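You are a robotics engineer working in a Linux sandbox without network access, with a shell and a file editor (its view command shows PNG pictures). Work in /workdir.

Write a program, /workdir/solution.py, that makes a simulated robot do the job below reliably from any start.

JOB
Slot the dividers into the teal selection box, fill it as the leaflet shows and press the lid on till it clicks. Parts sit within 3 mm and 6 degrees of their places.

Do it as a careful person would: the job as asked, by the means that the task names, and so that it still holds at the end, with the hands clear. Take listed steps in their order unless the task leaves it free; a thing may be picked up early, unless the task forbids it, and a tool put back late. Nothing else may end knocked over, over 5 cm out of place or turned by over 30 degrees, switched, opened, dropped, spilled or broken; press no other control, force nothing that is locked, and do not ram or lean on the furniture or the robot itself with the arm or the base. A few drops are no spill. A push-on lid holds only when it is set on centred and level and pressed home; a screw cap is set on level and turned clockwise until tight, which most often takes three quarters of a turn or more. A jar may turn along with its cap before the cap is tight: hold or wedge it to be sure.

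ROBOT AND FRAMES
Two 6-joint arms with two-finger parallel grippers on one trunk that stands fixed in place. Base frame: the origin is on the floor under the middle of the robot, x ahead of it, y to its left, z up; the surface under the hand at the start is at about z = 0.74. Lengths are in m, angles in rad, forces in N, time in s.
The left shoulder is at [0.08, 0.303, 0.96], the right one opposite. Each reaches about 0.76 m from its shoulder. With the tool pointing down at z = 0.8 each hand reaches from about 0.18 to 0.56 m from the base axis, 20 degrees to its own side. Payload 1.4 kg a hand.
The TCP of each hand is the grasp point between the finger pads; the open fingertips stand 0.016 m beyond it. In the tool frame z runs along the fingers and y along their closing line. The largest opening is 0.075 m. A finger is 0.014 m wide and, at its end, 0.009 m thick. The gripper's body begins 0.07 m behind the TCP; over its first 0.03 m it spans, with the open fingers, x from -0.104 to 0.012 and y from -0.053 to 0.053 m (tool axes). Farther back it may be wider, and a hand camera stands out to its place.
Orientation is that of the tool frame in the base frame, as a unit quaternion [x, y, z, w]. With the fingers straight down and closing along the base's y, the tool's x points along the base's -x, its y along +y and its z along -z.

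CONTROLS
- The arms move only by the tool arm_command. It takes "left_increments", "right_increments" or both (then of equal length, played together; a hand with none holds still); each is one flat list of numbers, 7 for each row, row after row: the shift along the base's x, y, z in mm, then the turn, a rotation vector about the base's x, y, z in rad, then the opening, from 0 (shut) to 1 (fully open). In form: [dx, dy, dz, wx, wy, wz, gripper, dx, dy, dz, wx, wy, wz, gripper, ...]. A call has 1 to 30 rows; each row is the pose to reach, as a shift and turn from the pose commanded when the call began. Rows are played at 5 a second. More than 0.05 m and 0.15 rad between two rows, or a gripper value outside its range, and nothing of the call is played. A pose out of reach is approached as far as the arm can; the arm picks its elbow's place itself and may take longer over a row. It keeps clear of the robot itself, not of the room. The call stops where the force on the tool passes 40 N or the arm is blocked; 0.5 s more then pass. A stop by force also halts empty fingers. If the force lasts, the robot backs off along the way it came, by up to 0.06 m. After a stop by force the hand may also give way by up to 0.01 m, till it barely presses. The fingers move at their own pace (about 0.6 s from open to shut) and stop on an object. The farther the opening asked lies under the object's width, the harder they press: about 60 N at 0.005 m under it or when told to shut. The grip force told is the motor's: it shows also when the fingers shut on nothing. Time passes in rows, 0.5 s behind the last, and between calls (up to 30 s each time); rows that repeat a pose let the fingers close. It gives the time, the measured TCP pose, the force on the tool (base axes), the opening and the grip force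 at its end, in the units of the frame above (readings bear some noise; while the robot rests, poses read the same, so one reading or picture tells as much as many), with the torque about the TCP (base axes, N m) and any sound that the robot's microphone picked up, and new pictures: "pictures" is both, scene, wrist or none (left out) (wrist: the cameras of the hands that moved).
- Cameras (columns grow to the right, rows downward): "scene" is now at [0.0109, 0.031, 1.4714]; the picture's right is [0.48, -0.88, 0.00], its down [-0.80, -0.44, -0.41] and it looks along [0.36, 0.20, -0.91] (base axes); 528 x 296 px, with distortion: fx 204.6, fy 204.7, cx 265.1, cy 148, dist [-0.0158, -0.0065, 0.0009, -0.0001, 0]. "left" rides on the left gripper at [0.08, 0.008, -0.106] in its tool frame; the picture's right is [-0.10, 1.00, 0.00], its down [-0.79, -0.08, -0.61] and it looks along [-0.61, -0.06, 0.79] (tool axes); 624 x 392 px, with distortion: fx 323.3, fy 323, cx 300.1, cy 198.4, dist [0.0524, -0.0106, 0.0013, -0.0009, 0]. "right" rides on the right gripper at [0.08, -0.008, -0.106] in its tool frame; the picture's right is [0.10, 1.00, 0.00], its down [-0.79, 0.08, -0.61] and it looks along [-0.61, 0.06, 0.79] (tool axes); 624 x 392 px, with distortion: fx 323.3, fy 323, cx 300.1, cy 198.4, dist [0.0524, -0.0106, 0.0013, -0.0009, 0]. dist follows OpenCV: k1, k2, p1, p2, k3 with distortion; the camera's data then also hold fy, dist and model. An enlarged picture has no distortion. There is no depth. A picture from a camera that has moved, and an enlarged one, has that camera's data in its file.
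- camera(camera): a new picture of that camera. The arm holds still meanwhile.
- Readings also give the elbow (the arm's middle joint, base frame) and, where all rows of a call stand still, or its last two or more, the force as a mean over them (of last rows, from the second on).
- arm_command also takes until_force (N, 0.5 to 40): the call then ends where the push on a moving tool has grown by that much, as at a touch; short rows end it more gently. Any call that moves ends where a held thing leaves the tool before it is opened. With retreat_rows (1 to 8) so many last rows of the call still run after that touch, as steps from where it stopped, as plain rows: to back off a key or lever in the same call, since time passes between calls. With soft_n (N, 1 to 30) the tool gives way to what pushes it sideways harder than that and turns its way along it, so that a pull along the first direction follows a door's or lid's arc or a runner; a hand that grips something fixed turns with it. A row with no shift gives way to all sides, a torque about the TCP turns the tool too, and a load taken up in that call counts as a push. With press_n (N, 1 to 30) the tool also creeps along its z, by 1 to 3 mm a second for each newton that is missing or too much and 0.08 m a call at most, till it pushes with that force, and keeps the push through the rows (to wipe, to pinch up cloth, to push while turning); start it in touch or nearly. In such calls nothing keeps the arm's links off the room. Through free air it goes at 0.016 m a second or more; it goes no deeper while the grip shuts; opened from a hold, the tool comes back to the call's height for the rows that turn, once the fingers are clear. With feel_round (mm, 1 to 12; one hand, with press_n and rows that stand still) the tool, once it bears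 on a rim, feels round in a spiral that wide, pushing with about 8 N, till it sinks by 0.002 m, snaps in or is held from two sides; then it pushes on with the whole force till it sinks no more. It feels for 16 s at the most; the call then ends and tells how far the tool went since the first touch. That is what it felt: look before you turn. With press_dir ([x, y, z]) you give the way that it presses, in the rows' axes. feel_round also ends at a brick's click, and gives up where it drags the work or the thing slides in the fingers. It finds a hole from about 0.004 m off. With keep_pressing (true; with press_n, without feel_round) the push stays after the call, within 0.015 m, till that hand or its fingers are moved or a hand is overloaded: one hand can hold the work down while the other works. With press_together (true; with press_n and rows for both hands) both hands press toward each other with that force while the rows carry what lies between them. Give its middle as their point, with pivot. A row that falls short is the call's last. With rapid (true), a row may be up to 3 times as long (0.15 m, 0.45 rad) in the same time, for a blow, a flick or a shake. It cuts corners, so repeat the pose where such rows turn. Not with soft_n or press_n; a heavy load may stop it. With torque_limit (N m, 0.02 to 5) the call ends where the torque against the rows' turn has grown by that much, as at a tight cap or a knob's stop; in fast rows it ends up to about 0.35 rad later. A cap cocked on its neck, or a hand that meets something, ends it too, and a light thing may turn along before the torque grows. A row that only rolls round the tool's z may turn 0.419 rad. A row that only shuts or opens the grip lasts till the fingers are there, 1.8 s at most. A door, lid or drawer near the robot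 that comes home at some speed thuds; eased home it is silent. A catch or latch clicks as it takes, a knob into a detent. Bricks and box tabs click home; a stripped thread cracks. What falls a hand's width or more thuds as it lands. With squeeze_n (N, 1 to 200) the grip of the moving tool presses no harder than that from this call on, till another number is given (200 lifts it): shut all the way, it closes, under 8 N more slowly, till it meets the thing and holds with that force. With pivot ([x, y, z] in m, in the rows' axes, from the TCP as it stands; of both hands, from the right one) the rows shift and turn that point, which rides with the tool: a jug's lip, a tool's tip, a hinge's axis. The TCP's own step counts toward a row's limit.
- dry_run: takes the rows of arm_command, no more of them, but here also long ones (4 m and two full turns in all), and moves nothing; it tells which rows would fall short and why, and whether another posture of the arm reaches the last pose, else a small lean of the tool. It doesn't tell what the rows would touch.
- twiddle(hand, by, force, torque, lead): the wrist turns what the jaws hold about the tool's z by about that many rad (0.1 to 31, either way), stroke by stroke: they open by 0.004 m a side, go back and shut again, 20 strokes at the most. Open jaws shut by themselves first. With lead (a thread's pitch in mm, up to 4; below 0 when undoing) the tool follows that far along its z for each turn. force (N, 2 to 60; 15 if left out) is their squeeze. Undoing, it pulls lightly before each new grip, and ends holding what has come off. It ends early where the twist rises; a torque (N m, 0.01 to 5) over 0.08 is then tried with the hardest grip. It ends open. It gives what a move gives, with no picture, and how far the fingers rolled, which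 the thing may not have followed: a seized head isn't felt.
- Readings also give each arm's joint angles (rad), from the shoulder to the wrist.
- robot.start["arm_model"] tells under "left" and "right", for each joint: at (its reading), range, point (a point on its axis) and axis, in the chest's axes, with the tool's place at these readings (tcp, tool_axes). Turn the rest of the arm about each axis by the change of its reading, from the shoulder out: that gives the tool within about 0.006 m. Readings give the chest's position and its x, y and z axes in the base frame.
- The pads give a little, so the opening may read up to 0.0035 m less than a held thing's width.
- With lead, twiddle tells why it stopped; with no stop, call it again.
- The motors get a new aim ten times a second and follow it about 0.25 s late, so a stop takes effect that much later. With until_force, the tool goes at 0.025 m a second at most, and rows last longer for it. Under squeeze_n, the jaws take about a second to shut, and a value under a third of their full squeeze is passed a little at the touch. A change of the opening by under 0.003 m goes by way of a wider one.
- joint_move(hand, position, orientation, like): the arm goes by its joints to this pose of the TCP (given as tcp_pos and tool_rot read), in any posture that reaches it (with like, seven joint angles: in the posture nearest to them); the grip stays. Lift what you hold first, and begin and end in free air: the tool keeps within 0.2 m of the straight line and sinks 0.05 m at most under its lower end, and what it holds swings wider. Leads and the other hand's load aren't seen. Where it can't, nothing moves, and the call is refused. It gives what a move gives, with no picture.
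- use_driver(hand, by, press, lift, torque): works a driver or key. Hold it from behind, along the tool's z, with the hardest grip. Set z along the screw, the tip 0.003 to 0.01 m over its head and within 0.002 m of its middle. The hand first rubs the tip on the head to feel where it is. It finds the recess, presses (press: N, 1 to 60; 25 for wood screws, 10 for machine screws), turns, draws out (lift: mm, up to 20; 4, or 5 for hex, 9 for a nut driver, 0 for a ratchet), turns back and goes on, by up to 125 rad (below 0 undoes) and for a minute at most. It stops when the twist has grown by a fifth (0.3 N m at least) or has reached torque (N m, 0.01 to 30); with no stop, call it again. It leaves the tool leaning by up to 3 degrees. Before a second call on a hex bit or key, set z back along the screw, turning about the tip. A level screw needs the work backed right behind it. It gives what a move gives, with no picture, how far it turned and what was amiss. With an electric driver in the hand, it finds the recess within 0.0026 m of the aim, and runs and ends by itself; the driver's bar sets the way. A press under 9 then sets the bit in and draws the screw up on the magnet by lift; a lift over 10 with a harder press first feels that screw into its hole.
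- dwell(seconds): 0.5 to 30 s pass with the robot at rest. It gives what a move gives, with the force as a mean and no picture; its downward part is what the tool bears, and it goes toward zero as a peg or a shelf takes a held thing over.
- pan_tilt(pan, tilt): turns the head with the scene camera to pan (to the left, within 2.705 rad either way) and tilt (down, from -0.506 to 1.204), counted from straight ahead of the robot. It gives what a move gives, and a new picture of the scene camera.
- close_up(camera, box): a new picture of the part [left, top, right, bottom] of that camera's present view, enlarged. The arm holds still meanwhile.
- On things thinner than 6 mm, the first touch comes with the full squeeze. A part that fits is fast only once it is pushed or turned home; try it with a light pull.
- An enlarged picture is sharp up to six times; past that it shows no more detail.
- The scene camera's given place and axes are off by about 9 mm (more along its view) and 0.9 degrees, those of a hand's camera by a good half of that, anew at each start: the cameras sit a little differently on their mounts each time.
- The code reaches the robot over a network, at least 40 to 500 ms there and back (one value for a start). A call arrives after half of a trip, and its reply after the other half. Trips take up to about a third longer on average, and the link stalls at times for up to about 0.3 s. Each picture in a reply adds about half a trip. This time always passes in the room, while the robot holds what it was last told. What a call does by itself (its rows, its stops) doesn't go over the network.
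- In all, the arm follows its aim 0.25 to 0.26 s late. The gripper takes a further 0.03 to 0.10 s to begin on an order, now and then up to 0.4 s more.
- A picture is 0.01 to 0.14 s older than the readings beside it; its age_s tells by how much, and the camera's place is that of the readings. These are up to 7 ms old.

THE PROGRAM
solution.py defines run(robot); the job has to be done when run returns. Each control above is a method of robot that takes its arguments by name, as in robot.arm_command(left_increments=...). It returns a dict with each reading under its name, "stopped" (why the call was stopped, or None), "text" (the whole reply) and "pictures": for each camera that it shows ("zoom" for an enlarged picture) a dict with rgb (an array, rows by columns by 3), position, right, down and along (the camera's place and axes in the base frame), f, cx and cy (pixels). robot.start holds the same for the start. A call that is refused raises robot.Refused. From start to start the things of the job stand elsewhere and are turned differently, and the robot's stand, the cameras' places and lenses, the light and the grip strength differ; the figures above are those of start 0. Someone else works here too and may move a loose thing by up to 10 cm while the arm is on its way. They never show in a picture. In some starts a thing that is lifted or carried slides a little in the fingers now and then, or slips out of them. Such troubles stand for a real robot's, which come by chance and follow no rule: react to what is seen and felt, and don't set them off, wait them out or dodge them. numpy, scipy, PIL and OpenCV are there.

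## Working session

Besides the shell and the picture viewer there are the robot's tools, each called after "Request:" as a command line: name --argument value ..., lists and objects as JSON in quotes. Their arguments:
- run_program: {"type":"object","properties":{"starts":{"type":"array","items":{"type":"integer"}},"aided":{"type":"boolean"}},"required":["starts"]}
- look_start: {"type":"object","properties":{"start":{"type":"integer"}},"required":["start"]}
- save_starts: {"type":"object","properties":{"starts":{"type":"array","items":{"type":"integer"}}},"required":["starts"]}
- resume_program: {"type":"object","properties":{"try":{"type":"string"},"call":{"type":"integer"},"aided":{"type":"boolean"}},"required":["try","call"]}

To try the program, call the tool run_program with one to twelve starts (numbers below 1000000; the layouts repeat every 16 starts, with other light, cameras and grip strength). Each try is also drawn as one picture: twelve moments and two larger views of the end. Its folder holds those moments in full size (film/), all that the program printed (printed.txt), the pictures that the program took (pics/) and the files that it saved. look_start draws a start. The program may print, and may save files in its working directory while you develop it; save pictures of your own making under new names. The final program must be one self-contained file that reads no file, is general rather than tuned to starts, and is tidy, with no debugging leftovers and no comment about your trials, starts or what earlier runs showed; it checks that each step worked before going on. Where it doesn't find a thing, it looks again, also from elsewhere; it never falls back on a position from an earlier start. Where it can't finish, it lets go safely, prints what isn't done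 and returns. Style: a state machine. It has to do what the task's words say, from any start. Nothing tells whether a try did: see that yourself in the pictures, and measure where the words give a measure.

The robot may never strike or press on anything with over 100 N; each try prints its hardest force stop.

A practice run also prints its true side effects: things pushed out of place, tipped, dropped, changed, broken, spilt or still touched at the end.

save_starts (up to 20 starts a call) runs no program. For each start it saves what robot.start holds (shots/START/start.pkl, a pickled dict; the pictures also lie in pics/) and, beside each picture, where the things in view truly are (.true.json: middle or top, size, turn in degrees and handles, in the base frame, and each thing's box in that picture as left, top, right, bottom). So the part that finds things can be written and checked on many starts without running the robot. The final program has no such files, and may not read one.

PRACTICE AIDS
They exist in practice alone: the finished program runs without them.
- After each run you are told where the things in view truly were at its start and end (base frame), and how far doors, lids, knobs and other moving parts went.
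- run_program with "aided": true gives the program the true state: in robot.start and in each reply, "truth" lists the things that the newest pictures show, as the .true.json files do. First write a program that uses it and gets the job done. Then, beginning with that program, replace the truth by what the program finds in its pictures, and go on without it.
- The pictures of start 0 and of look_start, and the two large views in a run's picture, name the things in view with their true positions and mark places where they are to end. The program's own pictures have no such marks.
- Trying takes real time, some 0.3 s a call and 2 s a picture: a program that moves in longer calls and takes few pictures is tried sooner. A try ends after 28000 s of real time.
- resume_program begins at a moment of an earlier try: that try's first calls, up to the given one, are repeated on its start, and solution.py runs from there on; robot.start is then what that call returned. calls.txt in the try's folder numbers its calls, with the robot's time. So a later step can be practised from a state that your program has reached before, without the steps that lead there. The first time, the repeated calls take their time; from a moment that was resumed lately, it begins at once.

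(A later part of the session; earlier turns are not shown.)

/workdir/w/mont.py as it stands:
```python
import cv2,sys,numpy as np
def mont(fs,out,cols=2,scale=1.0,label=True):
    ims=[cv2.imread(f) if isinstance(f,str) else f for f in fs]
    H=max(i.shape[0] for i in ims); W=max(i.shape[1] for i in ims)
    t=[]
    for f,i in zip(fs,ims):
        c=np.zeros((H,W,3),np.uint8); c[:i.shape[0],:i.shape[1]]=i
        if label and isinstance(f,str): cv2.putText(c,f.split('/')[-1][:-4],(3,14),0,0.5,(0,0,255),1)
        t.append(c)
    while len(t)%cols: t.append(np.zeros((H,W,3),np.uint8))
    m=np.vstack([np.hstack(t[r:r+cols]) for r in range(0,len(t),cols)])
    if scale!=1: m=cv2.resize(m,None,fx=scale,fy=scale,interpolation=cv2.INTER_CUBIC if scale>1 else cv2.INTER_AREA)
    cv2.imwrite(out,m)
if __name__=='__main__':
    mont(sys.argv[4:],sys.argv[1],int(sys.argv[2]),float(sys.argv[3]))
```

View /workdir/w/m2.png

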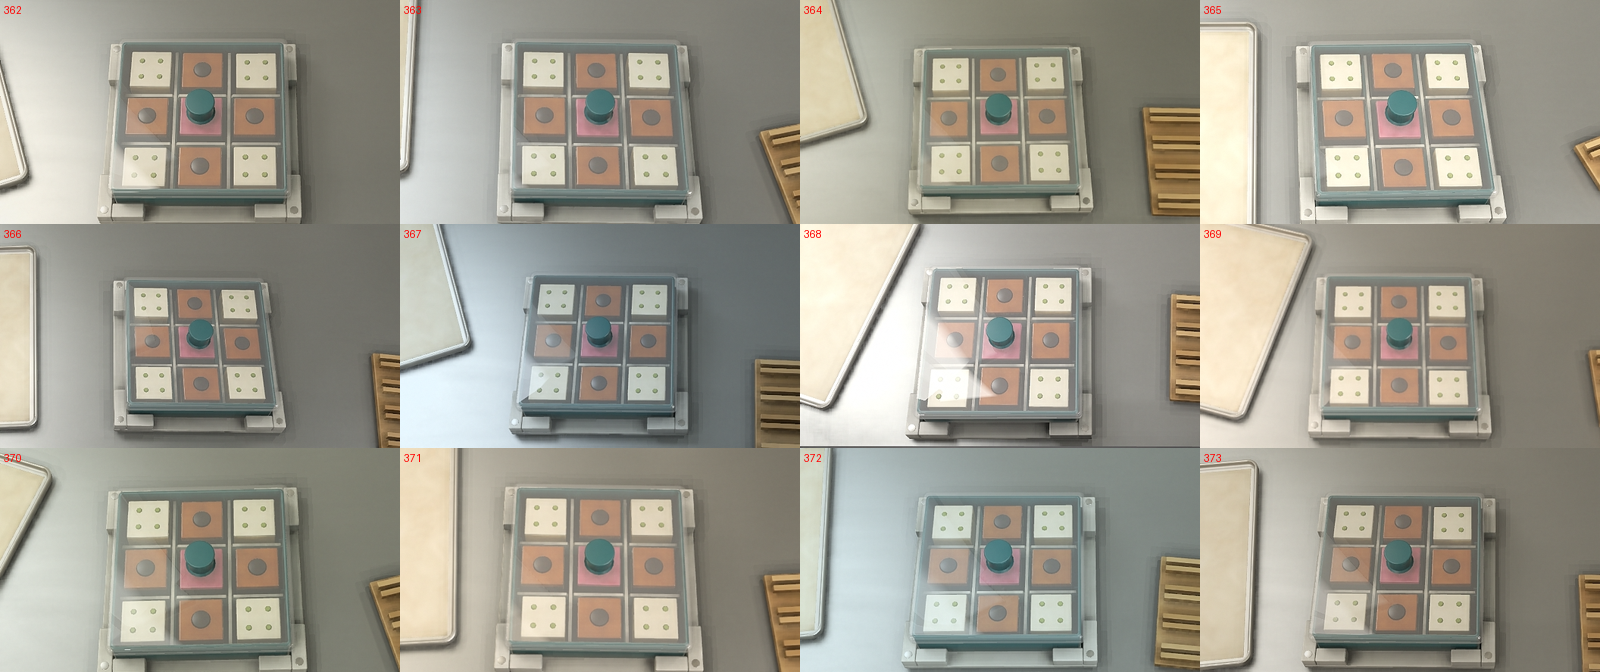

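View /workdir/w/m1.png

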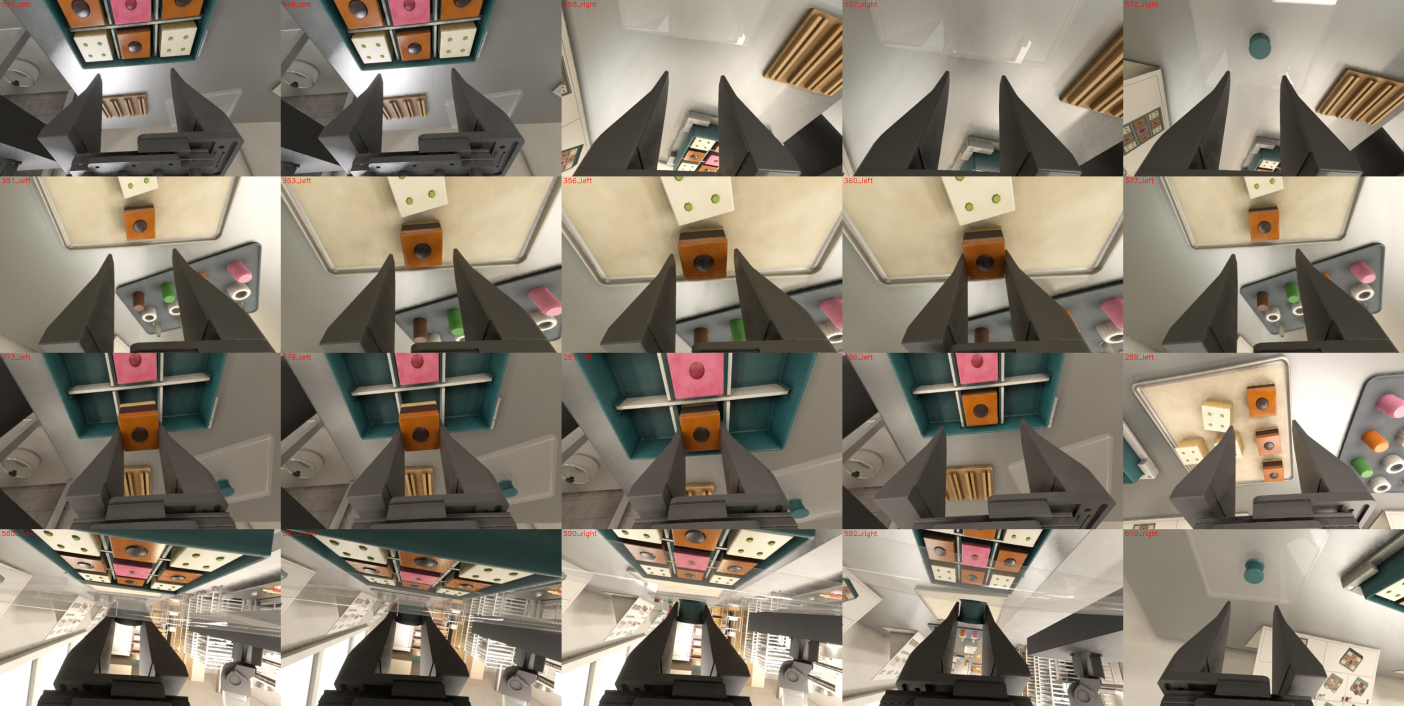

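```bash
cd /workdir; cat w/pre.py; echo; echo 370; sed -n '352,372p' runs/073_start370/calls.txt | cut -c1-230; echo 373a; sed -n '282,300p' runs/073_start373/calls.txt | cut -c1-230; echo 373b; sed -n '570,612p' runs/073_start373/calls.txt | cut -c1-230; echo 366; tail -62 runs/073_start366/calls.txt | cut -c1-230
```

```text
import sys,glob,re,os
sys.path.insert(0,'w')
from mont import mont
out=[]
for run in sys.argv[2:]:
    fs=sorted(glob.glob('runs/%s/pics/*.png'%run), key=lambda f:(int(os.path.basename(f).split('_')[0]),f))
    z=['zoom' in f for f in fs]
    starts=[i for i in range(1,len(fs)-7) if all(z[i:i+8]) and not z[i-1]][1:]
    for i in starts:
        hand=[f for f in fs[:i] if 'zoom' not in f][-4:]+[f for f in fs[i:] if 'zoom' not in f][:1]
        print(run,[os.path.basename(f) for f in hand]); out+=hand
mont(out,sys.argv[1],5,0.45)

370
352 589.6 s arm_command
353 589.8 s camera
354 591.5 s arm_command
355 593.6 s arm_command
356 594.5 s joint_move
357 595.9 s arm_command
358 596.0 s camera
359 599.6 s arm_command
360 599.8 s camera
361 603.1 s arm_command
362 603.3 s camera
363 606.0 s arm_command
364 606.2 s camera
365 607.7 s arm_command
366 609.0 s arm_command
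367 610.5 s arm_command
368 612.6 s arm_command
369 614.0 s arm_command
370 614.2 s camera
371 616.9 s arm_command
372 617.1 s camera
373a
282 504.7 s camera
283 506.5 s arm_command
284 506.9 s camera
285 508.7 s arm_command
286 511.1 s arm_command
287 512.2 s joint_move
288 513.6 s arm_command
289 513.9 s camera
290 518.5 s arm_command
291 518.8 s camera
292 522.6 s arm_command
293 522.9 s camera
294 525.7 s arm_command
295 526.0 s camera
296 528.2 s arm_command
297 529.6 s arm_command
298 531.1 s arm_command
299 533.4 s arm_command
300 534.8 s arm_command
373b
570 1006.7 s camera
571 1008.4 s arm_command
572 1008.7 s camera
573 1011.2 s arm_command
574 1011.5 s camera
575 1013.3 s arm_command
576 1015.1 s arm_command
577 1018.4 s arm_command
578 1019.6 s joint_move
579 1021.2 s arm_command
580 1023.5 s arm_command
581 1024.6 s joint_move
582 1026.1 s arm_command
583 1026.4 s camera
584 1028.1 s arm_command
585 1033.6 s arm_command
586 1033.9 s close_up
366
459 744.2 s arm_command
460 745.1 s joint_move
461 746.4 s arm_command
462 746.6 s camera
463 748.2 s arm_command
464 753.1 s arm_command
465 753.3 s close_up
466 758.4 s arm_command
467 758.6 s camera
468 761.8 s arm_command
469 762.0 s camera
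470 764.9 s arm_command
471 765.0 s camera
472 766.5 s arm_command
473 767.7 s arm_command
474 771.1 s arm_command
475 771.3 s camera
476 775.2 s arm_command
477 775.4 s camera
478 777.0 s arm_command
479 777.2 s camera
480 781.8 s arm_command
481 782.0 s camera
482 783.5 s arm_command
483 783.6 s camera
484 785.5 s arm_command
485 785.7 s camera
486 787.2 s arm_command
487 788.5 s arm_command
488 789.8 s arm_command
489 791.1 s arm_command
490 792.4 s arm_command
491 794.1 s arm_command
492 797.2 s arm_command
493 798.2 s joint_move
494 800.3 s arm_command
495 800.5 s camera
496 802.4 s arm_command
497 802.6 s camera
498 804.5 s arm_command
499 804.7 s camera
500 808.4 s arm_command
501 808.5 s camera
502 810.0 s arm_command
503 811.3 s arm_command
504 812.6 s arm_command
505 813.9 s arm_command
506 814.1 s camera
507 816.0 s arm_command
508 816.1 s camera
509 817.6 s arm_command
510 819.3 s arm_command
511 822.4 s arm_command
512 823.4 s joint_move
513 824.9 s arm_command
514 827.0 s arm_command
515 827.9 s joint_move
516 829.2 s arm_command
517 829.4 s camera
518 830.6 s arm_command
519 835.1 s arm_command
520 835.3 s close_up
```

```bash
cd /workdir; ls runs/073_start366/pics/*.png | tail -20; ls runs/073_start373/pics/*.png | sed -n '/2[6-9][0-9]_/p;/3[0-1][0-9]_/p;/5[6-9][0-9]_/p;/6[0-9][0-9]_/p'; ls runs/073_start370/pics/*.png | sed -n '/3[4-8][0-9]_/p'; ls runs/073_start369/pics/*.png | sed -n '/5[4-9][0-9]_/p'; grep -n "^def \|^class \|    def " solution.py | tail -70
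```

```text
runs/073_start366/pics/505_left.png
runs/073_start366/pics/510_left.png
runs/073_start366/pics/513_zoom.png
runs/073_start366/pics/515_right.png
runs/073_start366/pics/517_right.png
runs/073_start366/pics/519_right.png
runs/073_start366/pics/524_right.png
runs/073_start366/pics/526_right.png
runs/073_start366/pics/528_right.png
runs/073_start366/pics/530_right.png
runs/073_start366/pics/532_right.png
runs/073_start366/pics/534_right.png
runs/073_start366/pics/544_right.png
runs/073_start366/pics/546_right.png
runs/073_start366/pics/548_right.png
runs/073_start366/pics/550_right.png
runs/073_start366/pics/556_right.png
runs/073_start366/pics/558_right.png
runs/073_start366/pics/567_right.png
runs/073_start366/pics/570_zoom.png
runs/073_start373/pics/268_left.png
runs/073_start373/pics/270_left.png
runs/073_start373/pics/273_left.png
runs/073_start373/pics/279_left.png
runs/073_start373/pics/281_left.png
runs/073_start373/pics/286_left.png
runs/073_start373/pics/289_zoom.png
runs/073_start373/pics/290_zoom.png
runs/073_start373/pics/292_zoom.png
runs/073_start373/pics/293_zoom.png
runs/073_start373/pics/294_zoom.png
runs/073_start373/pics/295_zoom.png
runs/073_start373/pics/296_zoom.png
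runs/073_start373/pics/297_zoom.png
runs/073_start373/pics/299_left.png
runs/073_start373/pics/301_left.png
runs/073_start373/pics/305_left.png
runs/073_start373/pics/309_left.png
runs/073_start373/pics/312_left.png
runs/073_start373/pics/315_left.png
runs/073_start373/pics/319_left.png
runs/073_start373/pics/561_right.png
runs/073_start373/pics/574_right.png
runs/073_start373/pics/576_right.png
runs/073_start373/pics/578_right.png
runs/073_start373/pics/580_right.png
runs/073_start373/pics/582_right.png
runs/073_start373/pics/590_right.png
runs/073_start373/pics/592_right.png
runs/073_start373/pics/600_zoom.png
runs/073_start373/pics/601_zoom.png
runs/073_start373/pics/603_zoom.png
runs/073_start373/pics/604_zoom.png
runs/073_start373/pics/605_zoom.png
runs/073_start373/pics/606_zoom.png
runs/073_start373/pics/607_zoom.png
runs/073_start373/pics/608_zoom.png
runs/073_start373/pics/610_right.png
runs/073_start373/pics/612_right.png
runs/073_start373/pics/614_right.png
runs/073_start373/pics/618_right.png
runs/073_start373/pics/620_right.png
runs/073_start373/pics/622_right.png
runs/073_start373/pics/624_right.png
runs/073_start373/pics/626_right.png
runs/073_start373/pics/635_right.png
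runs/073_start373/pics/639_zoom.png
runs/073_start370/pics/341_left.png
runs/073_start370/pics/343_left.png
runs/073_start370/pics/349_left.png
runs/073_start370/pics/351_left.png
runs/073_start370/pics/353_left.png
runs/073_start370/pics/356_left.png
runs/073_start370/pics/360_left.png
runs/073_start370/pics/368_zoom.png
runs/073_start370/pics/369_zoom.png
runs/073_start370/pics/370_zoom.png
runs/073_start370/pics/371_zoom.png
runs/073_start370/pics/372_zoom.png
runs/073_start370/pics/373_zoom.png
runs/073_start370/pics/374_zoom.png
runs/073_start370/pics/375_zoom.png
runs/073_start370/pics/377_left.png
runs/073_start370/pics/379_left.png
runs/073_start370/pics/381_left.png
runs/073_start370/pics/385_left.png
runs/073_start370/pics/387_left.png
runs/073_start369/pics/549_left.png
runs/073_start369/pics/553_zoom.png
runs/073_start369/pics/555_right.png
runs/073_start369/pics/557_right.png
runs/073_start369/pics/563_zoom.png
runs/073_start369/pics/564_zoom.png
runs/073_start369/pics/565_zoom.png
runs/073_start369/pics/566_zoom.png
runs/073_start369/pics/567_zoom.png
runs/073_start369/pics/568_zoom.png
runs/073_start369/pics/569_zoom.png
runs/073_start369/pics/570_zoom.png
runs/073_start369/pics/572_right.png
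runs/073_start369/pics/574_right.png
runs/073_start369/pics/576_right.png
runs/073_start369/pics/580_right.png
runs/073_start369/pics/583_right.png
runs/073_start369/pics/585_right.png
runs/073_start369/pics/589_right.png
runs/073_start369/pics/597_right.png
1344:def plan_righting(arms, fallen, spots, blocks, failures):
1352:        def effort(hand, opening=fallen.kind.wide):
1378:def plan_looks(arms, point):
1380:    def vantages(arm):
1401:class Job:
1404:    def __init__(self, robot):
1416:    def run(self, state):
1426:    def goal(self):
1430:    def unaccounted(self):
1435:    def known(self, kinds=(*DIVIDERS, *BROWNIES, LID), but=None):
1440:    def again(self, what, most):
1445:    def park(self):
1454:    def engage(self, arm):
1460:    def release(self, opening=None):
1467:    def zoom(self, point, times):
1475:    def hide_contents(self, view, but=None):
1480:    def sight_box(self, arm, view, held=None, lidded=False):
1496:    def head_on_box(self):
1510:    def head_on_table(self):
1515:    def sight_tumbled(self, kind, pose, but=None):
1527:    def take_stock(self, views, low, high, kinds):
1541:    def find_box(self):
1565:    def calibrate(self):
1585:    def learn_errors(self, arm, views):
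1597:    def survey(self):
1603:    def seek_fallen(self):
1619:    def sweep(self):
1633:    def choose(self):
1655:    def choose_righting(self):
1666:    def scout(self):
1684:    def take_aim(self):
1701:    def grasp(self):
1731:    def back_off(self):
1736:    def turn_over(self):
1740:    def draw_rack(self):
1759:    def seek_held(self, view, reach, tilt):
1769:    def learn_warp(self, view):
1775:    def held_still(self, view, **options):
1782:    def sight_held(self, view):
1799:    def sight_side_on(self):
1814:    def place(self):
1818:    def over_place(self):
1823:    def miss(self, pose):
1828:    def sight_both(self):
1834:    def show_divider(self):
1847:    def level_divider(self):
1864:    def carry(self):
1873:        def cost(place):
1891:    def show_lid(self):
1906:    def align(self):
1925:    def lower_brownie(self):
1945:    def dip_divider(self):
1960:    def thread_divider(self):
1971:    def lower_divider(self):
1978:    def press_lid(self):
1995:    def let_go(self):
2001:    def sight_placed(self, view, move, least, **options):
2014:    def inspect(self):
2045:    def unplace(self, place):
2049:    def examine(self):
2059:    def shows_teal(self, view, place):
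2065:    def nudge(self):
2086:    def audit(self):
2102:    def revisit(self):
2111:    def recover(self):
2130:    def set_down(self, pose):
2140:    def put_back(self):
2145:    def give_up(self):
2157:    def finish(self):
2163:def run(robot):
```

```bash
cd /workdir; sed -n '1597,1735p;1891,2165p' solution.py; python3 - <<'E'
import sys; sys.path.insert(0,'w')
from mont import mont
import glob
def g(r,ns): return [glob.glob('runs/073_start%d/pics/%03d_*.png'%(r,n))[0] for n in ns]
mont(g(366,[524,526,528,530,532,534,544,546,548,550,556,558])+g(373,[574,576,578,580,582,590,592,601]),'w/m3.png',4,0.6)
mont(g(370,[356,360,368,370,372,377])+g(373,[286,289,290,292,294,299])+g(369,[553,555,557,563,566,572]),'w/m4.png',6,0.45)
E
```

```text
    def survey(self):
        """Find the loose parts with the head's camera."""
        views, self.loose = self.head_on_table(), []
        self.take_stock(views, *WORK_AREA, (*DIVIDERS, *BROWNIES, LID))
        return self.seek_fallen if self.vacant and self.unaccounted else self.choose

    def seek_fallen(self):
        """Look between the tray and the box, and in the box, for a brownie that has fallen over."""
        if not (self.unaccounted and self.again("fallen", 2 * MOST_TRIES)):
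            return self.choose
        known = self.known(BROWNIES)
        ends = np.array([self.box[:3, 3], *self.vacant, *(part.pose[:3, 3] for part in known)])[:, :2]
        plan = Plan(self.head_on_table(), TABLE + 28 * MM, ends.min(0) - 0.11, ends.max(0) + 0.11)
        racked = [move.pick for move in self.placed.values() if move.kind in DIVIDERS]
        for kind in self.unaccounted:
            for lead in spot_tumbled(plan, TUMBLED[kind], known, racked)[:3]:
                part = self.sight_tumbled(lead.kind, lead.pose)
                if part is not None:
                    self.loose.append(part)
                    return self.choose_righting
        return self.choose

    def sweep(self):
        """Look over the table with the hands' cameras for a part that the head doesn't see."""
        for y, yaw in ((0.38, 0.2), (0.14, 0.0), (0.2, -0.9), (-0.2, 0.9), (-0.14, 0.0), (-0.38, -0.2)):
            arm, T = self.arms[y < 0], hand_down([0.27, y, 0.93], yaw)
            if arm.reaches(T):
                self.engage(arm)
                arm.go(T, opening=FULL_OPENING)
                self.take_stock([arm.look()], *WORK_AREA, [self.goal.kind])
                if any(part.kind is self.goal.kind for part in self.loose):
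                    break
        return self.choose

    # -- states: fetching a part

    def choose(self):
        goal = self.goal
        due = {place for place in self.placed if place.kind not in DIVIDERS} - self.audited
        if due and (goal is None or goal.kind is LID):
            return self.audit
        if goal is None:
            return self.finish
        if not self.again("choose", 3 * MOST_TRIES):
            return self.give_up
        if self.vacant and self.unaccounted and self.again("count", 1):
            return self.survey
        parts = [part for part in self.loose if part.kind is goal.kind]
        arms = self.arms if goal.kind in BROWNIES else self.arms[::-1]
        self.move = plan_draw(arms, self.loose, self.box, MOST_DRAW - self.drawn)
        if self.move is None and parts:
            self.move = plan_move(arms, parts, self.loose, self.box @ goal.pose, self.box)
        if self.move is None:
            searches = (self.survey, self.seek_fallen, self.survey, self.sweep, self.seek_fallen, self.sweep)
            return searches[self.tries["search"] - 1] if self.again("search", len(searches)) else self.give_up
        self.move.goal = goal
        return self.scout

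    def choose_righting(self):
        """Plan to bring the fallen brownie to a place on the tray that another has left."""
        part = self.loose[-1]
        free = [spot for spot in self.vacant if all(other.distance(frame(spot)) > 52 * MM for other in self.known(BROWNIES))]
        spots = sorted(free, key=lambda spot: part.distance(frame(spot)))[:3] or [np.r_[part.pose[:2, 3], TABLE + 3 * MM]]
        self.move = plan_righting(self.arms, part, spots, blocks_of(self.box, self.known()), self.tries)
        if self.move is None:
            return self.choose
        self.loose[-1] = self.move.part
        return self.scout

    def scout(self):
        """Look at the part and its neighbours from a little way off."""
        move, arm = self.move, self.move.arm
        self.engage(arm)
        if move.righting:
            arm.go(raised(move.hand_at(move.over_pick()), 0.02), opening=move.kind.wide)
            return self.take_aim
        arm.go(move.hand_at(move.over_pick()) @ frame(-Z * 0.06), opening=move.kind.wide)
        middle = move.pick[:2, 3]
        self.take_stock([arm.look()], middle - 0.13, middle + 0.13, [move.kind])
        for part in self.loose:
            pick = part.kind.nearest(part.pose, move.pick)
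            change = to_twist(inverse(move.pick) @ pick)
            if part.kind is move.kind and np.linalg.norm(change[:3]) < 15 * MM and np.linalg.norm(change[3:]) < 0.15:
                move.part, move.pick = part, pick
                return self.take_aim
        return self.choose

    def take_aim(self):
        move, arm, kind = self.move, self.move.arm, self.move.kind
        for _ in range(3):
            arm.line(move.hand_at(move.over_pick()), 0.007)
            view = arm.look()
            flat = [(axis, steps_to(8 * MM, MM)) for axis in np.argsort(np.abs(move.pick[2, :3]))[:2]]
            guesses = [search(view, inverse(view.pose) @ move.pick, move.looks, *flat)] + [None] * move.righting
            pose = arm.measure(view, move.pick, move.looks, kind.play, 0.4 if move.righting else 0.55, guesses, (5, 3, 2))
            if pose is None:
                self.loose.remove(move.part)
                return self.back_off
            move.pick = move.part.pose = pose
            miss = np.kron(np.eye(2), pose[:3, :3]) @ to_twist(inverse(move.over_pick()) @ move.held)
            if np.abs(miss[:2]).max() < 5 * MM and abs(miss[5]) < 0.04:
                break
        return self.grasp

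    def grasp(self):
        move, arm, kind = self.move, self.move.arm, self.move.kind
        for _ in range(3):
            arm.line(move.hand_at(move.pick), 0.004)
            if abs((move.held - move.pick)[2, 3]) < 2 * MM:
                break
        arm.trim(move.hand_at(move.pick), 0.9 * MM)
        view = arm.look()
        doubt = spread([0.8 * MM] * 2, 0.6 * MM, [0.004] * 2, 0.01)
        fit = best_fit(view, move.looks, inverse(view.pose) @ move.pick, doubt, reaches=(6, 3, 2))
        if fit.share < 0.35 and not move.righting:
            return self.back_off
        # The fingers centre the part between them, and square it unless its knob is round.
        off = to_twist(inverse(move.held) @ view.pose @ fit.T) * [1, 0, 1, kind is LID, 1, kind is LID]
        arm.clasp(kind.grip)
        move.hold = move.hold @ from_twist(off)
        if not move.gripped or arm.width > kind.grip.most + 1.5 * MM:
            return self.back_off
        if move.draw:
            return self.draw_rack
        if kind in BROWNIES:
            self.learn_warp(arm.look())
            self.vacant.append(move.pick[:3, 3] - Z * BROWNIE_HEIGHT)
        self.loose.remove(move.part)
        self.holding = True
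        if move.righting:
            return self.turn_over
        arm.line(raised(arm.pose, BOX_TOP + kind.headroom + kind.size[2] - move.held[2, 3]), 0.007, 0.3, hold=0)
        return self.show_divider if kind in DIVIDERS else self.carry

    def back_off(self):
        self.tries[self.move.kind] += 1
        self.release(self.move.kind.wide)
        return self.survey if self.move.righting else self.choose

    def show_lid(self):
        """High over the box, measure how the lid lies in the fingers. Lines behind its clear rim
        can mislead, so a turn is checked from another height."""
        move, arm = self.move, self.move.arm
        arm.go(move.hand_at(raised(self.over_place, LID.headroom + self.tries["show"] % 3 * 12 * MM)), 0.02)
        self.tries["show"] += 1
        view = arm.look()
        if not self.sight_held(view):
            return self.recover
        before, squared = move.held, square_lid(view, move.held)
        if squared is not None:
            move.hold = inverse(arm.pose) @ squared
        turned = abs(yaw_of(inverse(before) @ move.held)) > 0.03
        return self.show_lid if turned and self.tries["show"] % 5 else self.align

    def align(self):
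        move, arm = self.move, self.move.arm
        arm.line(move.hand_at(self.over_place))
        for attempt in range(6):
            if not self.sight_both():
                return self.recover
            twist, off = self.miss(self.over_place)
            tilt = np.abs(twist[3:5]).max()
            if off > 8 * MM or tilt > 0.1:
                return self.recover
            if off < ((2.0 if move.kind in BROWNIES else 1.0) + 0.2 * attempt) * MM and tilt < 0.025:
                break
            if off > 3 * MM or tilt > 0.015:
                arm.line(move.hand_at(self.over_place))
            arm.trim(move.hand_at(self.over_place))
        if move.kind is LID:
            return self.press_lid
        return self.lower_brownie if move.kind in BROWNIES else self.dip_divider

    def lower_brownie(self):
        move, arm = self.move, self.move.arm
        short = short_of(move.kind, move.hold, self.place, self.box)
        arm.line(move.hand_at(raised(self.place, short + MM)))
        for attempt in range(5):
            view = arm.look()
            self.sight_box(arm, view, move)
            target = raised(self.place, short)
            twist, off = self.miss(target)
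            still = self.held_still(view, boxed=True)
            if off > 5 * MM or not (still or self.tries["recover"] > 1):
                return self.recover
            level_enough = twist[2] < 3 * MM and np.abs(twist[3:5]).max() < 0.03
            if level_enough and off < (0.8 + 0.1 * attempt) * MM:
                break
            if not level_enough:
                arm.line(move.hand_at(raised(target, MM)))
            arm.trim(move.hand_at(target))
        return self.let_go

    def dip_divider(self):
        """Lower the divider's foot inside the rim. Where an end lands on the rim, rise and shift away from it."""
        move, arm = self.move, self.move.arm
        dipped = raised(self.over_place, -18 * MM)
        arm.line(move.hand_at(dipped), 0.002, 0, hold=2)
        twist, _ = self.miss(dipped)
        torque = arm.torque @ dipped[:3, 1] - 0.07
        if twist[2] < 4 * MM:
            return self.thread_divider if abs(torque) < 0.35 else self.recover
        if not self.again("dip", 5 * (1 + self.tries["recover"])):
            return self.recover
        move.hold = move.hold @ frame(-X * 2.5 * MM * np.sign(torque))
        arm.line(move.hand_at(raised(self.over_place, 6 * MM)))
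        return self.align

    def thread_divider(self):
        """Bring the divider's ends over their slots, leaving it along its length where the walls have put it."""
        move, arm = self.move, self.move.arm
        for _ in range(3):
            self.sight_box(arm, arm.look(), move)
            target = self.place @ frame(X * self.miss(self.place)[0][0])
            if self.miss(target)[1] < 0.9 * MM:
                break
            arm.trim(move.hand_at(target))
        return self.lower_divider

    def lower_divider(self):
        move, arm = self.move, self.move.arm
        arm.line(move.hand_at(raised(self.place, -3 * MM)), 0.003, 0, hold=2)
        self.sight_box(arm, arm.look(), move)
        twist, _ = self.miss(self.place)
        return self.let_go if twist[2] < (12 if self.tries["recover"] else 4) * MM else self.recover

    def press_lid(self):
        """Press the lid home, unless it has landed on the rim. The push builds slowly, and only the snap tells that it holds."""
        move, arm = self.move, self.move.arm
        snaps = arm.snaps
        arm.line(move.hand_at(raised(self.place, 9 * MM)), 0.003, 0.3)
        seen = self.sight_both()
        arm.trim(move.hand_at(self.place))
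        if seen and self.miss(self.place)[1] < 2.5 * MM:
            with suppress(Halted):
                arm.line(move.hand_at(raised(self.place, 2 * MM)), 0.003, 0)
                for _ in range(4):
                    arm.grip(0, 12, press_n=30, press_dir=[0, 0, -1])
                    if arm.snaps > snaps or self.miss(self.place)[0][2] > 3 * MM:
                        break
            arm.aim = None
        return self.let_go if arm.snaps > snaps else self.recover

    def let_go(self):
        self.release()
        return self.inspect

    # -- states: checking and mending

    def sight_placed(self, view, move, least, **options):
        """The pose of a part that should sit at its place in the box, or None."""
        kind, place = move.kind, move.kind.nearest(self.box @ move.goal.pose, move.place)
        model = kind.model(boxed=True, **options) if kind in BROWNIES else kind.model()
        expected = inverse(view.pose) @ place
        guesses = [expected]
        if kind in BROWNIES:
            near = steps_to(6 * MM, MM)
            guesses.append(search(view, expected, model, (0, near), (1, near), (5, steps_to(0.28, 0.07))))
        doubt = spread([4 * MM] * 2, 0.3 * MM, [0.003] * 2, 0.1 if kind in BROWNIES else 0.01)
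        fit = best_fit(view, model, expected, doubt, guesses, (5, 3, 2, 2))
        return view.pose @ fit.T if fit.share > (least if kind in BROWNIES else 0.35) else None

    def inspect(self):
        """See that the part sits in its place, from the hand or else from the head."""
        move, arm, kind = self.move, self.move.arm, self.move.kind
        arm.grip(FULL_OPENING, 3)
        view = arm.look()
        self.placed[move.goal] = move
        self.sight_box(arm, view, lidded=kind is LID)
        seen = self.sight_placed(view, move, 0.6 if self.tries["examine"] else 0.72)
        if seen is None and kind not in BROWNIES:
            self.park()
            view = self.head_on_box()
            seen = self.sight_placed(view, move, 0.5)
        if seen is not None and move.off_by_head is not None:
            seen = frame((move.off_by_head - (seen - self.place)[:3, 3]) * HEAD_WEIGHT) @ seen
        move.off_by_head = None
        if kind is LID:
            missing = seen is None or not sits_well(seen, self.place, 4 * MM)
        else:
            missing = seen is None and self.shows_teal(view, move.goal)
        if missing:
            self.unplace(move.goal)
            return self.survey
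        if seen is None and kind in BROWNIES and self.again("examine", 1):
            return self.examine
        within = ((1.3 if move.audits else 1.8) + 0.15 * self.tries["nudge"]) * MM
        if kind in BROWNIES and seen is not None and not sits_well(seen, self.place, within) and self.again("nudge", 4):
            move.pick = seen
            return self.nudge
        self.tries.clear()
        return self.choose

    def unplace(self, place):
        del self.placed[place]
        self.audited.discard(place)

    def examine(self):
        """See from two sides whether a brownie that looks odd sits upright on the floor of its cell."""
        move = self.move
        part = self.sight_tumbled(TUMBLED[move.kind], raised(self.place, 8 * MM), move.goal)
        if part is None or part.pose[2, 2] > 0.96 and np.linalg.norm((part.pose - self.place)[:3, 3]) < 9 * MM:
            return self.revisit
        self.unplace(move.goal)
        self.loose.append(part)
        return self.choose_righting

    def shows_teal(self, view, place):
        """Whether a view is mostly teal where the top of a part belongs."""
        reach = 0.4 * place.kind.size[0]
        tints = view.tints_at(apply(self.box @ place.pose, np.linspace(-reach, reach, 21)[:, None] * X))
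        return len(tints) > 0 and np.median(tints[:, 0]) < -0.12

    def nudge(self):
        """Slide a brownie to the middle of its cell with the fingertips on its top. The hand goes
        farther by the give of the fingers and the cake, which is learnt from what the last nudge left."""
        move, arm, kind = self.move, self.move.arm, self.move.kind
        move.hold = inverse(kind.hand_on(move.pitch, 4 * MM))
        if self.busy is not arm:
            return self.revisit
        way = (self.place - move.pick)[:3, 3] * [1, 1, 0]
        move.give, move.nudged = np.clip(move.give + 0.6 * way @ move.nudged, MM, 6 * MM), unit(way)
        arm.grip(14 * MM, 3)
        for height in (26 * MM, 12 * MM):
            arm.line(move.hand_at(raised(move.pick, height)), 0.004)
        arm.trim(move.hand_at(move.pick), 1.5 * MM)
        arm.line(move.hand_at(move.pick), 0.002, 0)
        target = frame(move.nudged * move.give) @ self.place @ inverse(move.pick) @ arm.pose
        arm.trim(target)
        arm.rise(0.05)
        if move.audits < 3:
            self.audited.discard(move.goal)
        return self.inspect

    def audit(self):
        """With the hands away, see from the head that the brownies, or the lid, still sit in their places."""
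        self.park()
        view = self.head_on_box()
        for place, move in self.placed.items():
            if place.kind not in DIVIDERS and place not in self.audited:
                self.audited.add(place)
                move.audits += 1
                self.move, seen = move, self.sight_placed(view, move, 0.5, by_hue=True)
                if seen is None:
                    return self.revisit
                if not sits_well(seen, self.place, 1.8 * MM):
                    move.off_by_head = (seen - self.place)[:3, 3]
                    return self.revisit
        return self.choose

    def revisit(self):
        """Bring the hand back over a placed part for a close look."""
        move = self.move
        self.engage(move.arm)
        move.arm.go(raised(self.place @ move.kind.hand_on(move.pitch), 0.06), opening=FULL_OPENING)
        return self.inspect

    # -- states: setbacks and the end

    def recover(self):
        """After a stop or a doubt: rise clear, and go on with the part if it is still held."""
        move, arm = self.move, self.busy
        if arm is None or not self.again("recover", MOST_TRIES):
            return self.give_up
        at_place = self.holding and not move.righting and self.miss(self.place)[1] < 10 * MM
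        self.holding = self.holding and move.gripped
        if not self.holding:
            arm.grip(max(arm.opening, arm.width + 8 * MM))
        arm.rise(0.855 - arm.pose[2, 3], 0.006)
        self.holding = self.holding and move.gripped
        if not self.holding:
            return self.revisit if at_place and move.kind is not LID else self.fresh_start
        if move.kind in DIVIDERS:
            return self.show_divider
        if move.righting:
            return self.turn_over
        return self.carry if self.tries["recover"] % 3 else self.put_back

    def set_down(self, pose):
        move, arm = self.move, self.move.arm
        T = move.hand_at(pose)
        if not arm.reaches(T):
            T = pose @ move.kind.hand_on(move.pitch)
        arm.rise(0.85 - arm.pose[2, 3], 0.006)
        arm.go(raised(T, 0.06), 0.02)
        arm.line(T, 0.004, 0)
        self.release(move.kind.wide)

    def put_back(self):
        """Set the held part down where it was taken from, to take it afresh."""
        self.set_down(self.move.pick)
        return self.survey

    def give_up(self):
        with suppress(Halted, self.robot.Refused):
            if self.holding:
                self.set_down(self.move.pick)
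        with suppress(Halted, self.robot.Refused):
            if self.busy is not None:
                self.busy.grip(max(self.busy.opening, self.busy.width + 8 * MM))
            self.park()
        missing = Counter(place.kind.name for place in LEAFLET if place not in self.placed)
        print("Not done:", ", ".join(f"{count} x {name}" for name, count in missing.items()) or "the last check")
        return None

    def finish(self):
        self.park()
        print("The box is filled and its lid is on.")
        return None


def run(robot):
    job = Job(robot)
    job.run(job.find_box)
```

View /workdir/w/m3.png

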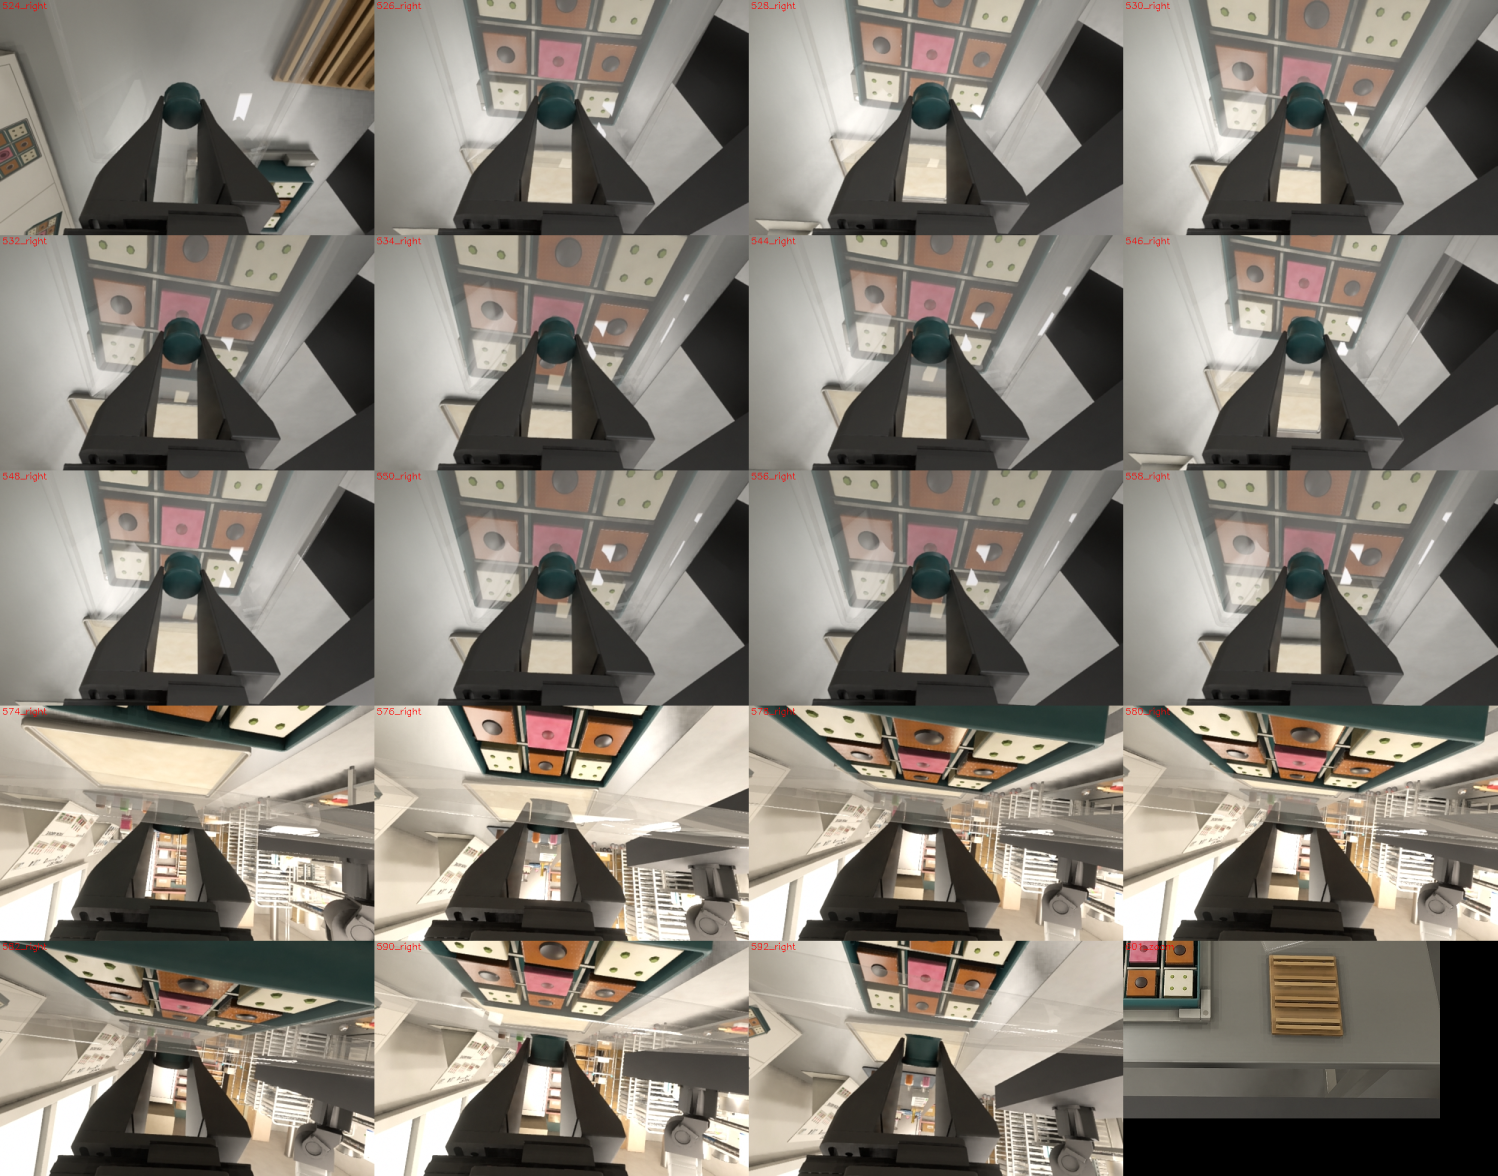

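View /workdir/w/m4.png

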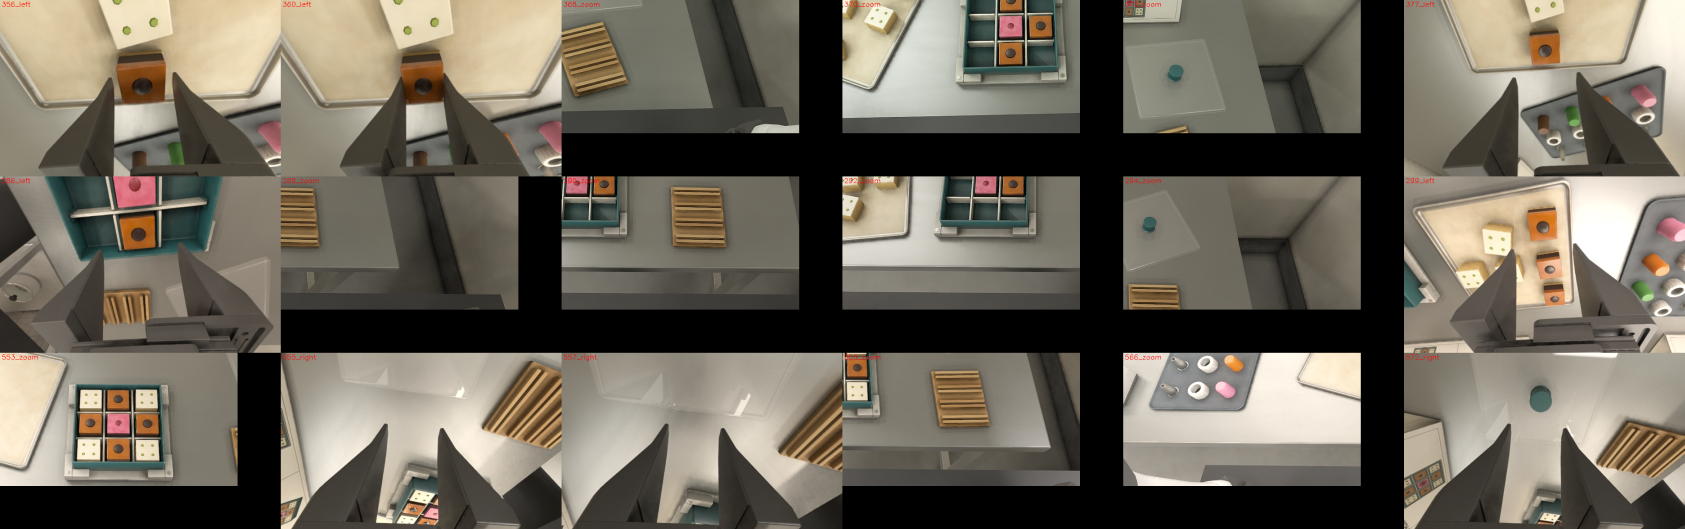

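```bash
cd /workdir; python3 - <<'E'
import sys; sys.path.insert(0,'w')
from mont import mont
import glob,os
fs=sorted(glob.glob('runs/073_start373/pics/*.png'),key=lambda f:int(os.path.basename(f).split('_')[0]))
fs=[f for f in fs if 545<=int(os.path.basename(f).split('_')[0])<=576]
print(fs)
mont(fs[-8:]+['runs/073_start373/pics/612_right.png','runs/073_start373/pics/618_right.png','runs/073_start373/pics/626_right.png','runs/073_start373/pics/635_right.png'],'w/m5.png',4,0.6)
E
sed -n '1759,1812p;1864,1890p' solution.py; sed -n '505,540p' runs/073_start373/calls.txt | cut -c1-200
```

```text
['runs/073_start373/pics/545_right.png', 'runs/073_start373/pics/551_right.png', 'runs/073_start373/pics/555_right.png', 'runs/073_start373/pics/557_right.png', 'runs/073_start373/pics/559_right.png', 'runs/073_start373/pics/561_right.png', 'runs/073_start373/pics/574_right.png', 'runs/073_start373/pics/576_right.png']
    def seek_held(self, view, reach, tilt):
        """Search for a brownie or the lid in the fingers, as far as it may have slid and turned."""
        move = self.move
        T = inverse(move.arm.mount) @ move.hold @ move.warp
        near = steps_to(reach, 1.5 * MM)
        guess = search(view, T, move.held_looks(), (0, near), (2, near), (4, steps_to(tilt, 0.04)))
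        doubt = KNOB_IN_FINGERS if move.kind is LID else BROWNIE_IN_FINGERS
        fits = [best_fit(view, move.held_looks(), start, doubt, reaches=(5, 3, 2, 2)) for start in (T, guess)]
        return max(fits, key=lambda fit: fit.count + 3 * (fit is fits[0]))

    def learn_warp(self, view):
        """Note how far the fit of a freshly squeezed brownie is from where it truly is."""
        fit = self.seek_held(view, 3 * MM, 0.04)
        self.move.warp = inverse(self.move.hold) @ self.move.arm.mount @ fit.T
        self.move.match = fit.share

    def held_still(self, view, **options):
        """Whether a brownie lies in the fingers as it did."""
        move = self.move
        expected = inverse(move.arm.mount) @ move.hold @ move.warp
        fit = best_fit(view, move.held_looks(**options), expected, spread([0.15 * MM] * 3, [0.004] * 3), reaches=(2,))
        return fit.share > (0.4 if options else max(0.45, 0.75 * move.match))

    def sight_held(self, view):
        """Measure how the part lies in the fingers. Returns whether it is there."""
        move, arm, kind = self.move, self.move.arm, self.move.kind
        if not move.gripped:
            return False
        if kind in BROWNIES and self.held_still(view):
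            return True
        if kind not in DIVIDERS:
            fit = self.seek_held(view, 12 * MM, 0.6 if kind in BROWNIES else 0.32)
            move.match = fit.share
        else:
            fit = best_fit(view, move.held_looks(), inverse(arm.mount) @ move.hold, DIVIDER_IN_FINGERS)
        seen = fit.share > (0.68 if kind is LID else 0.4)
        if seen:
            move.hold = arm.mount @ fit.T @ inverse(move.warp)
        return seen or kind in DIVIDERS

    def sight_side_on(self):
        """Measure from the head how a divider lies along the fingers."""
        move = self.move
        view = self.head_on_box()
        doubt = spread(10 * MM, 0.4 * MM, 2 * MM, 0.01, 0.1, 0.004)
        expected = inverse(view.pose) @ move.held
        guess = search(view, expected, move.kind.model(),
                       (0, steps_to(30 * MM, 1.5 * MM)), (2, steps_to(9 * MM, 1.5 * MM)), (4, steps_to(0.5, 0.02)))
        fit = best_fit(view, move.kind.model(), expected, doubt, [guess], (4, 2.5, 2))
        seen = fit.share > 0.6 and fit.doubt[0, 0] < MM ** 2
        if seen:
            move.hold = move.hold @ from_twist(fit.shift * [1, 0, 1, 0, 1, 0])
        return seen

    def carry(self):
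        """Bring the part over its place, turned as suits the way that it lies in the fingers."""
        move, arm = self.move, self.move.arm
        if move.kind not in DIVIDERS:
            if not self.sight_held(arm.look()):
                return self.recover
            if move.kind in BROWNIES and move.askew:
                return self.put_back

        def cost(place):
            short = short_of(move.kind, move.hold, place, self.box)
            poses = move.kind.leeway @ raised(place, short), raised(place, 0.05)
            strain = max(arm.strain(move.hand_at(pose)) for pose in poses)
            return strain + 30 * short + 0.1 * abs(wrap(yaw_of(place) - yaw_of(move.place)))

        best = min((self.place @ T for T in move.kind.turns), key=cost)
        if cost(best) < np.inf:
            move.place = best
        elif move.kind not in DIVIDERS:
            return self.put_back
        elif self.again("level", 3):
            return self.level_divider
        if move.kind is LID:
            return self.show_lid
        arm.go(move.hand_at(raised(self.over_place, 12 * MM)), 0.02)
        return self.align

505 888.1 s camera
506 892.6 s arm_command
507 893.0 s camera
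508 896.9 s arm_command
509 897.2 s camera
510 899.5 s arm_command
511 899.8 s camera
512 901.5 s arm_command
513 903.0 s arm_command
514 904.4 s arm_command
515 905.9 s arm_command
516 907.7 s arm_command
517 911.0 s arm_command
518 914.2 s arm_command
519 917.5 s arm_command
520 920.8 s arm_command
521 922.0 s joint_move
522 925.3 s arm_command
523 925.7 s camera
524 928.4 s arm_command
525 928.9 s camera
526 933.5 s arm_command
527 933.8 s camera
528 935.5 s arm_command
529 935.9 s camera
530 938.5 s arm_command
531 938.9 s camera
532 940.6 s arm_command
533 942.1 s arm_command
534 943.5 s arm_command
535 945.0 s arm_command
536 946.5 s arm_command
537 948.0 s arm_command
538 950.5 s arm_command
539 950.8 s camera
540 954.4 s arm_command
```

View /workdir/w/m5.png

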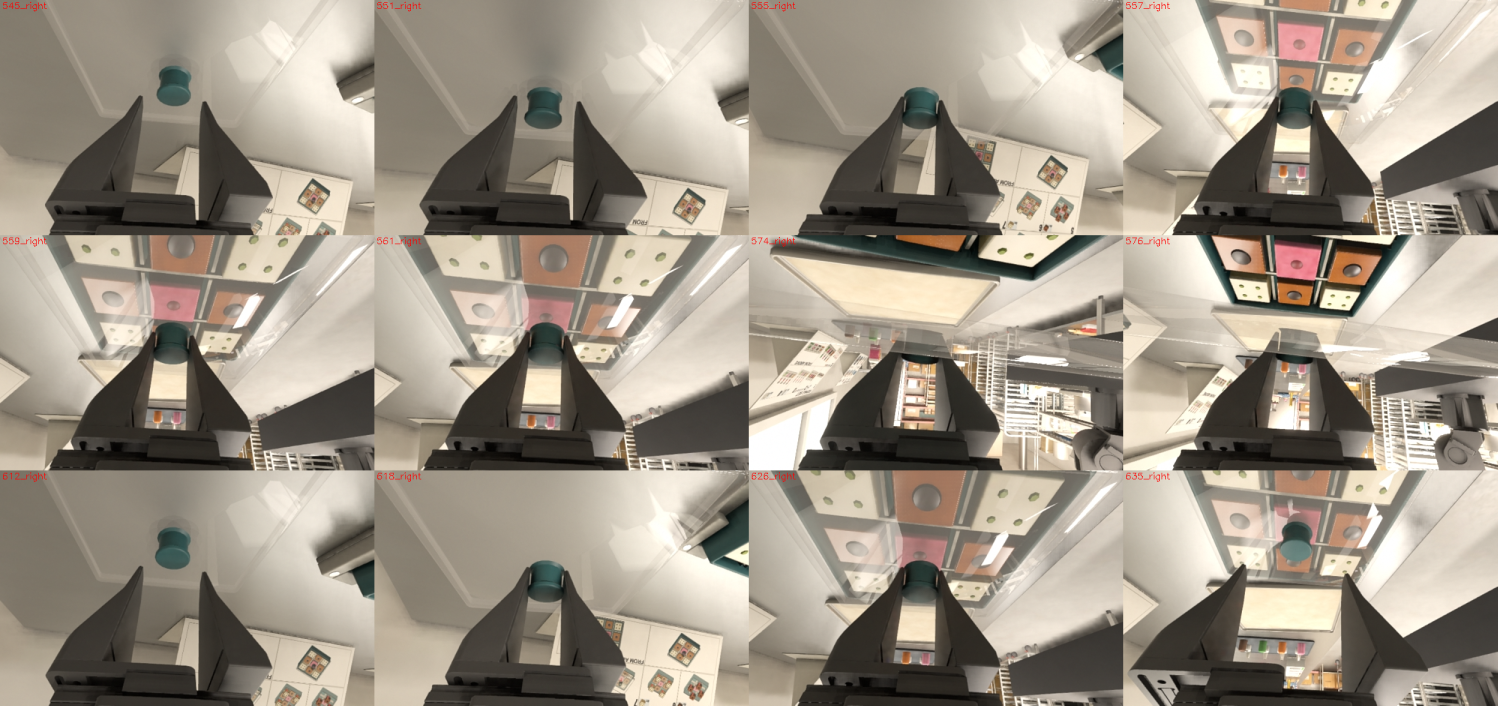

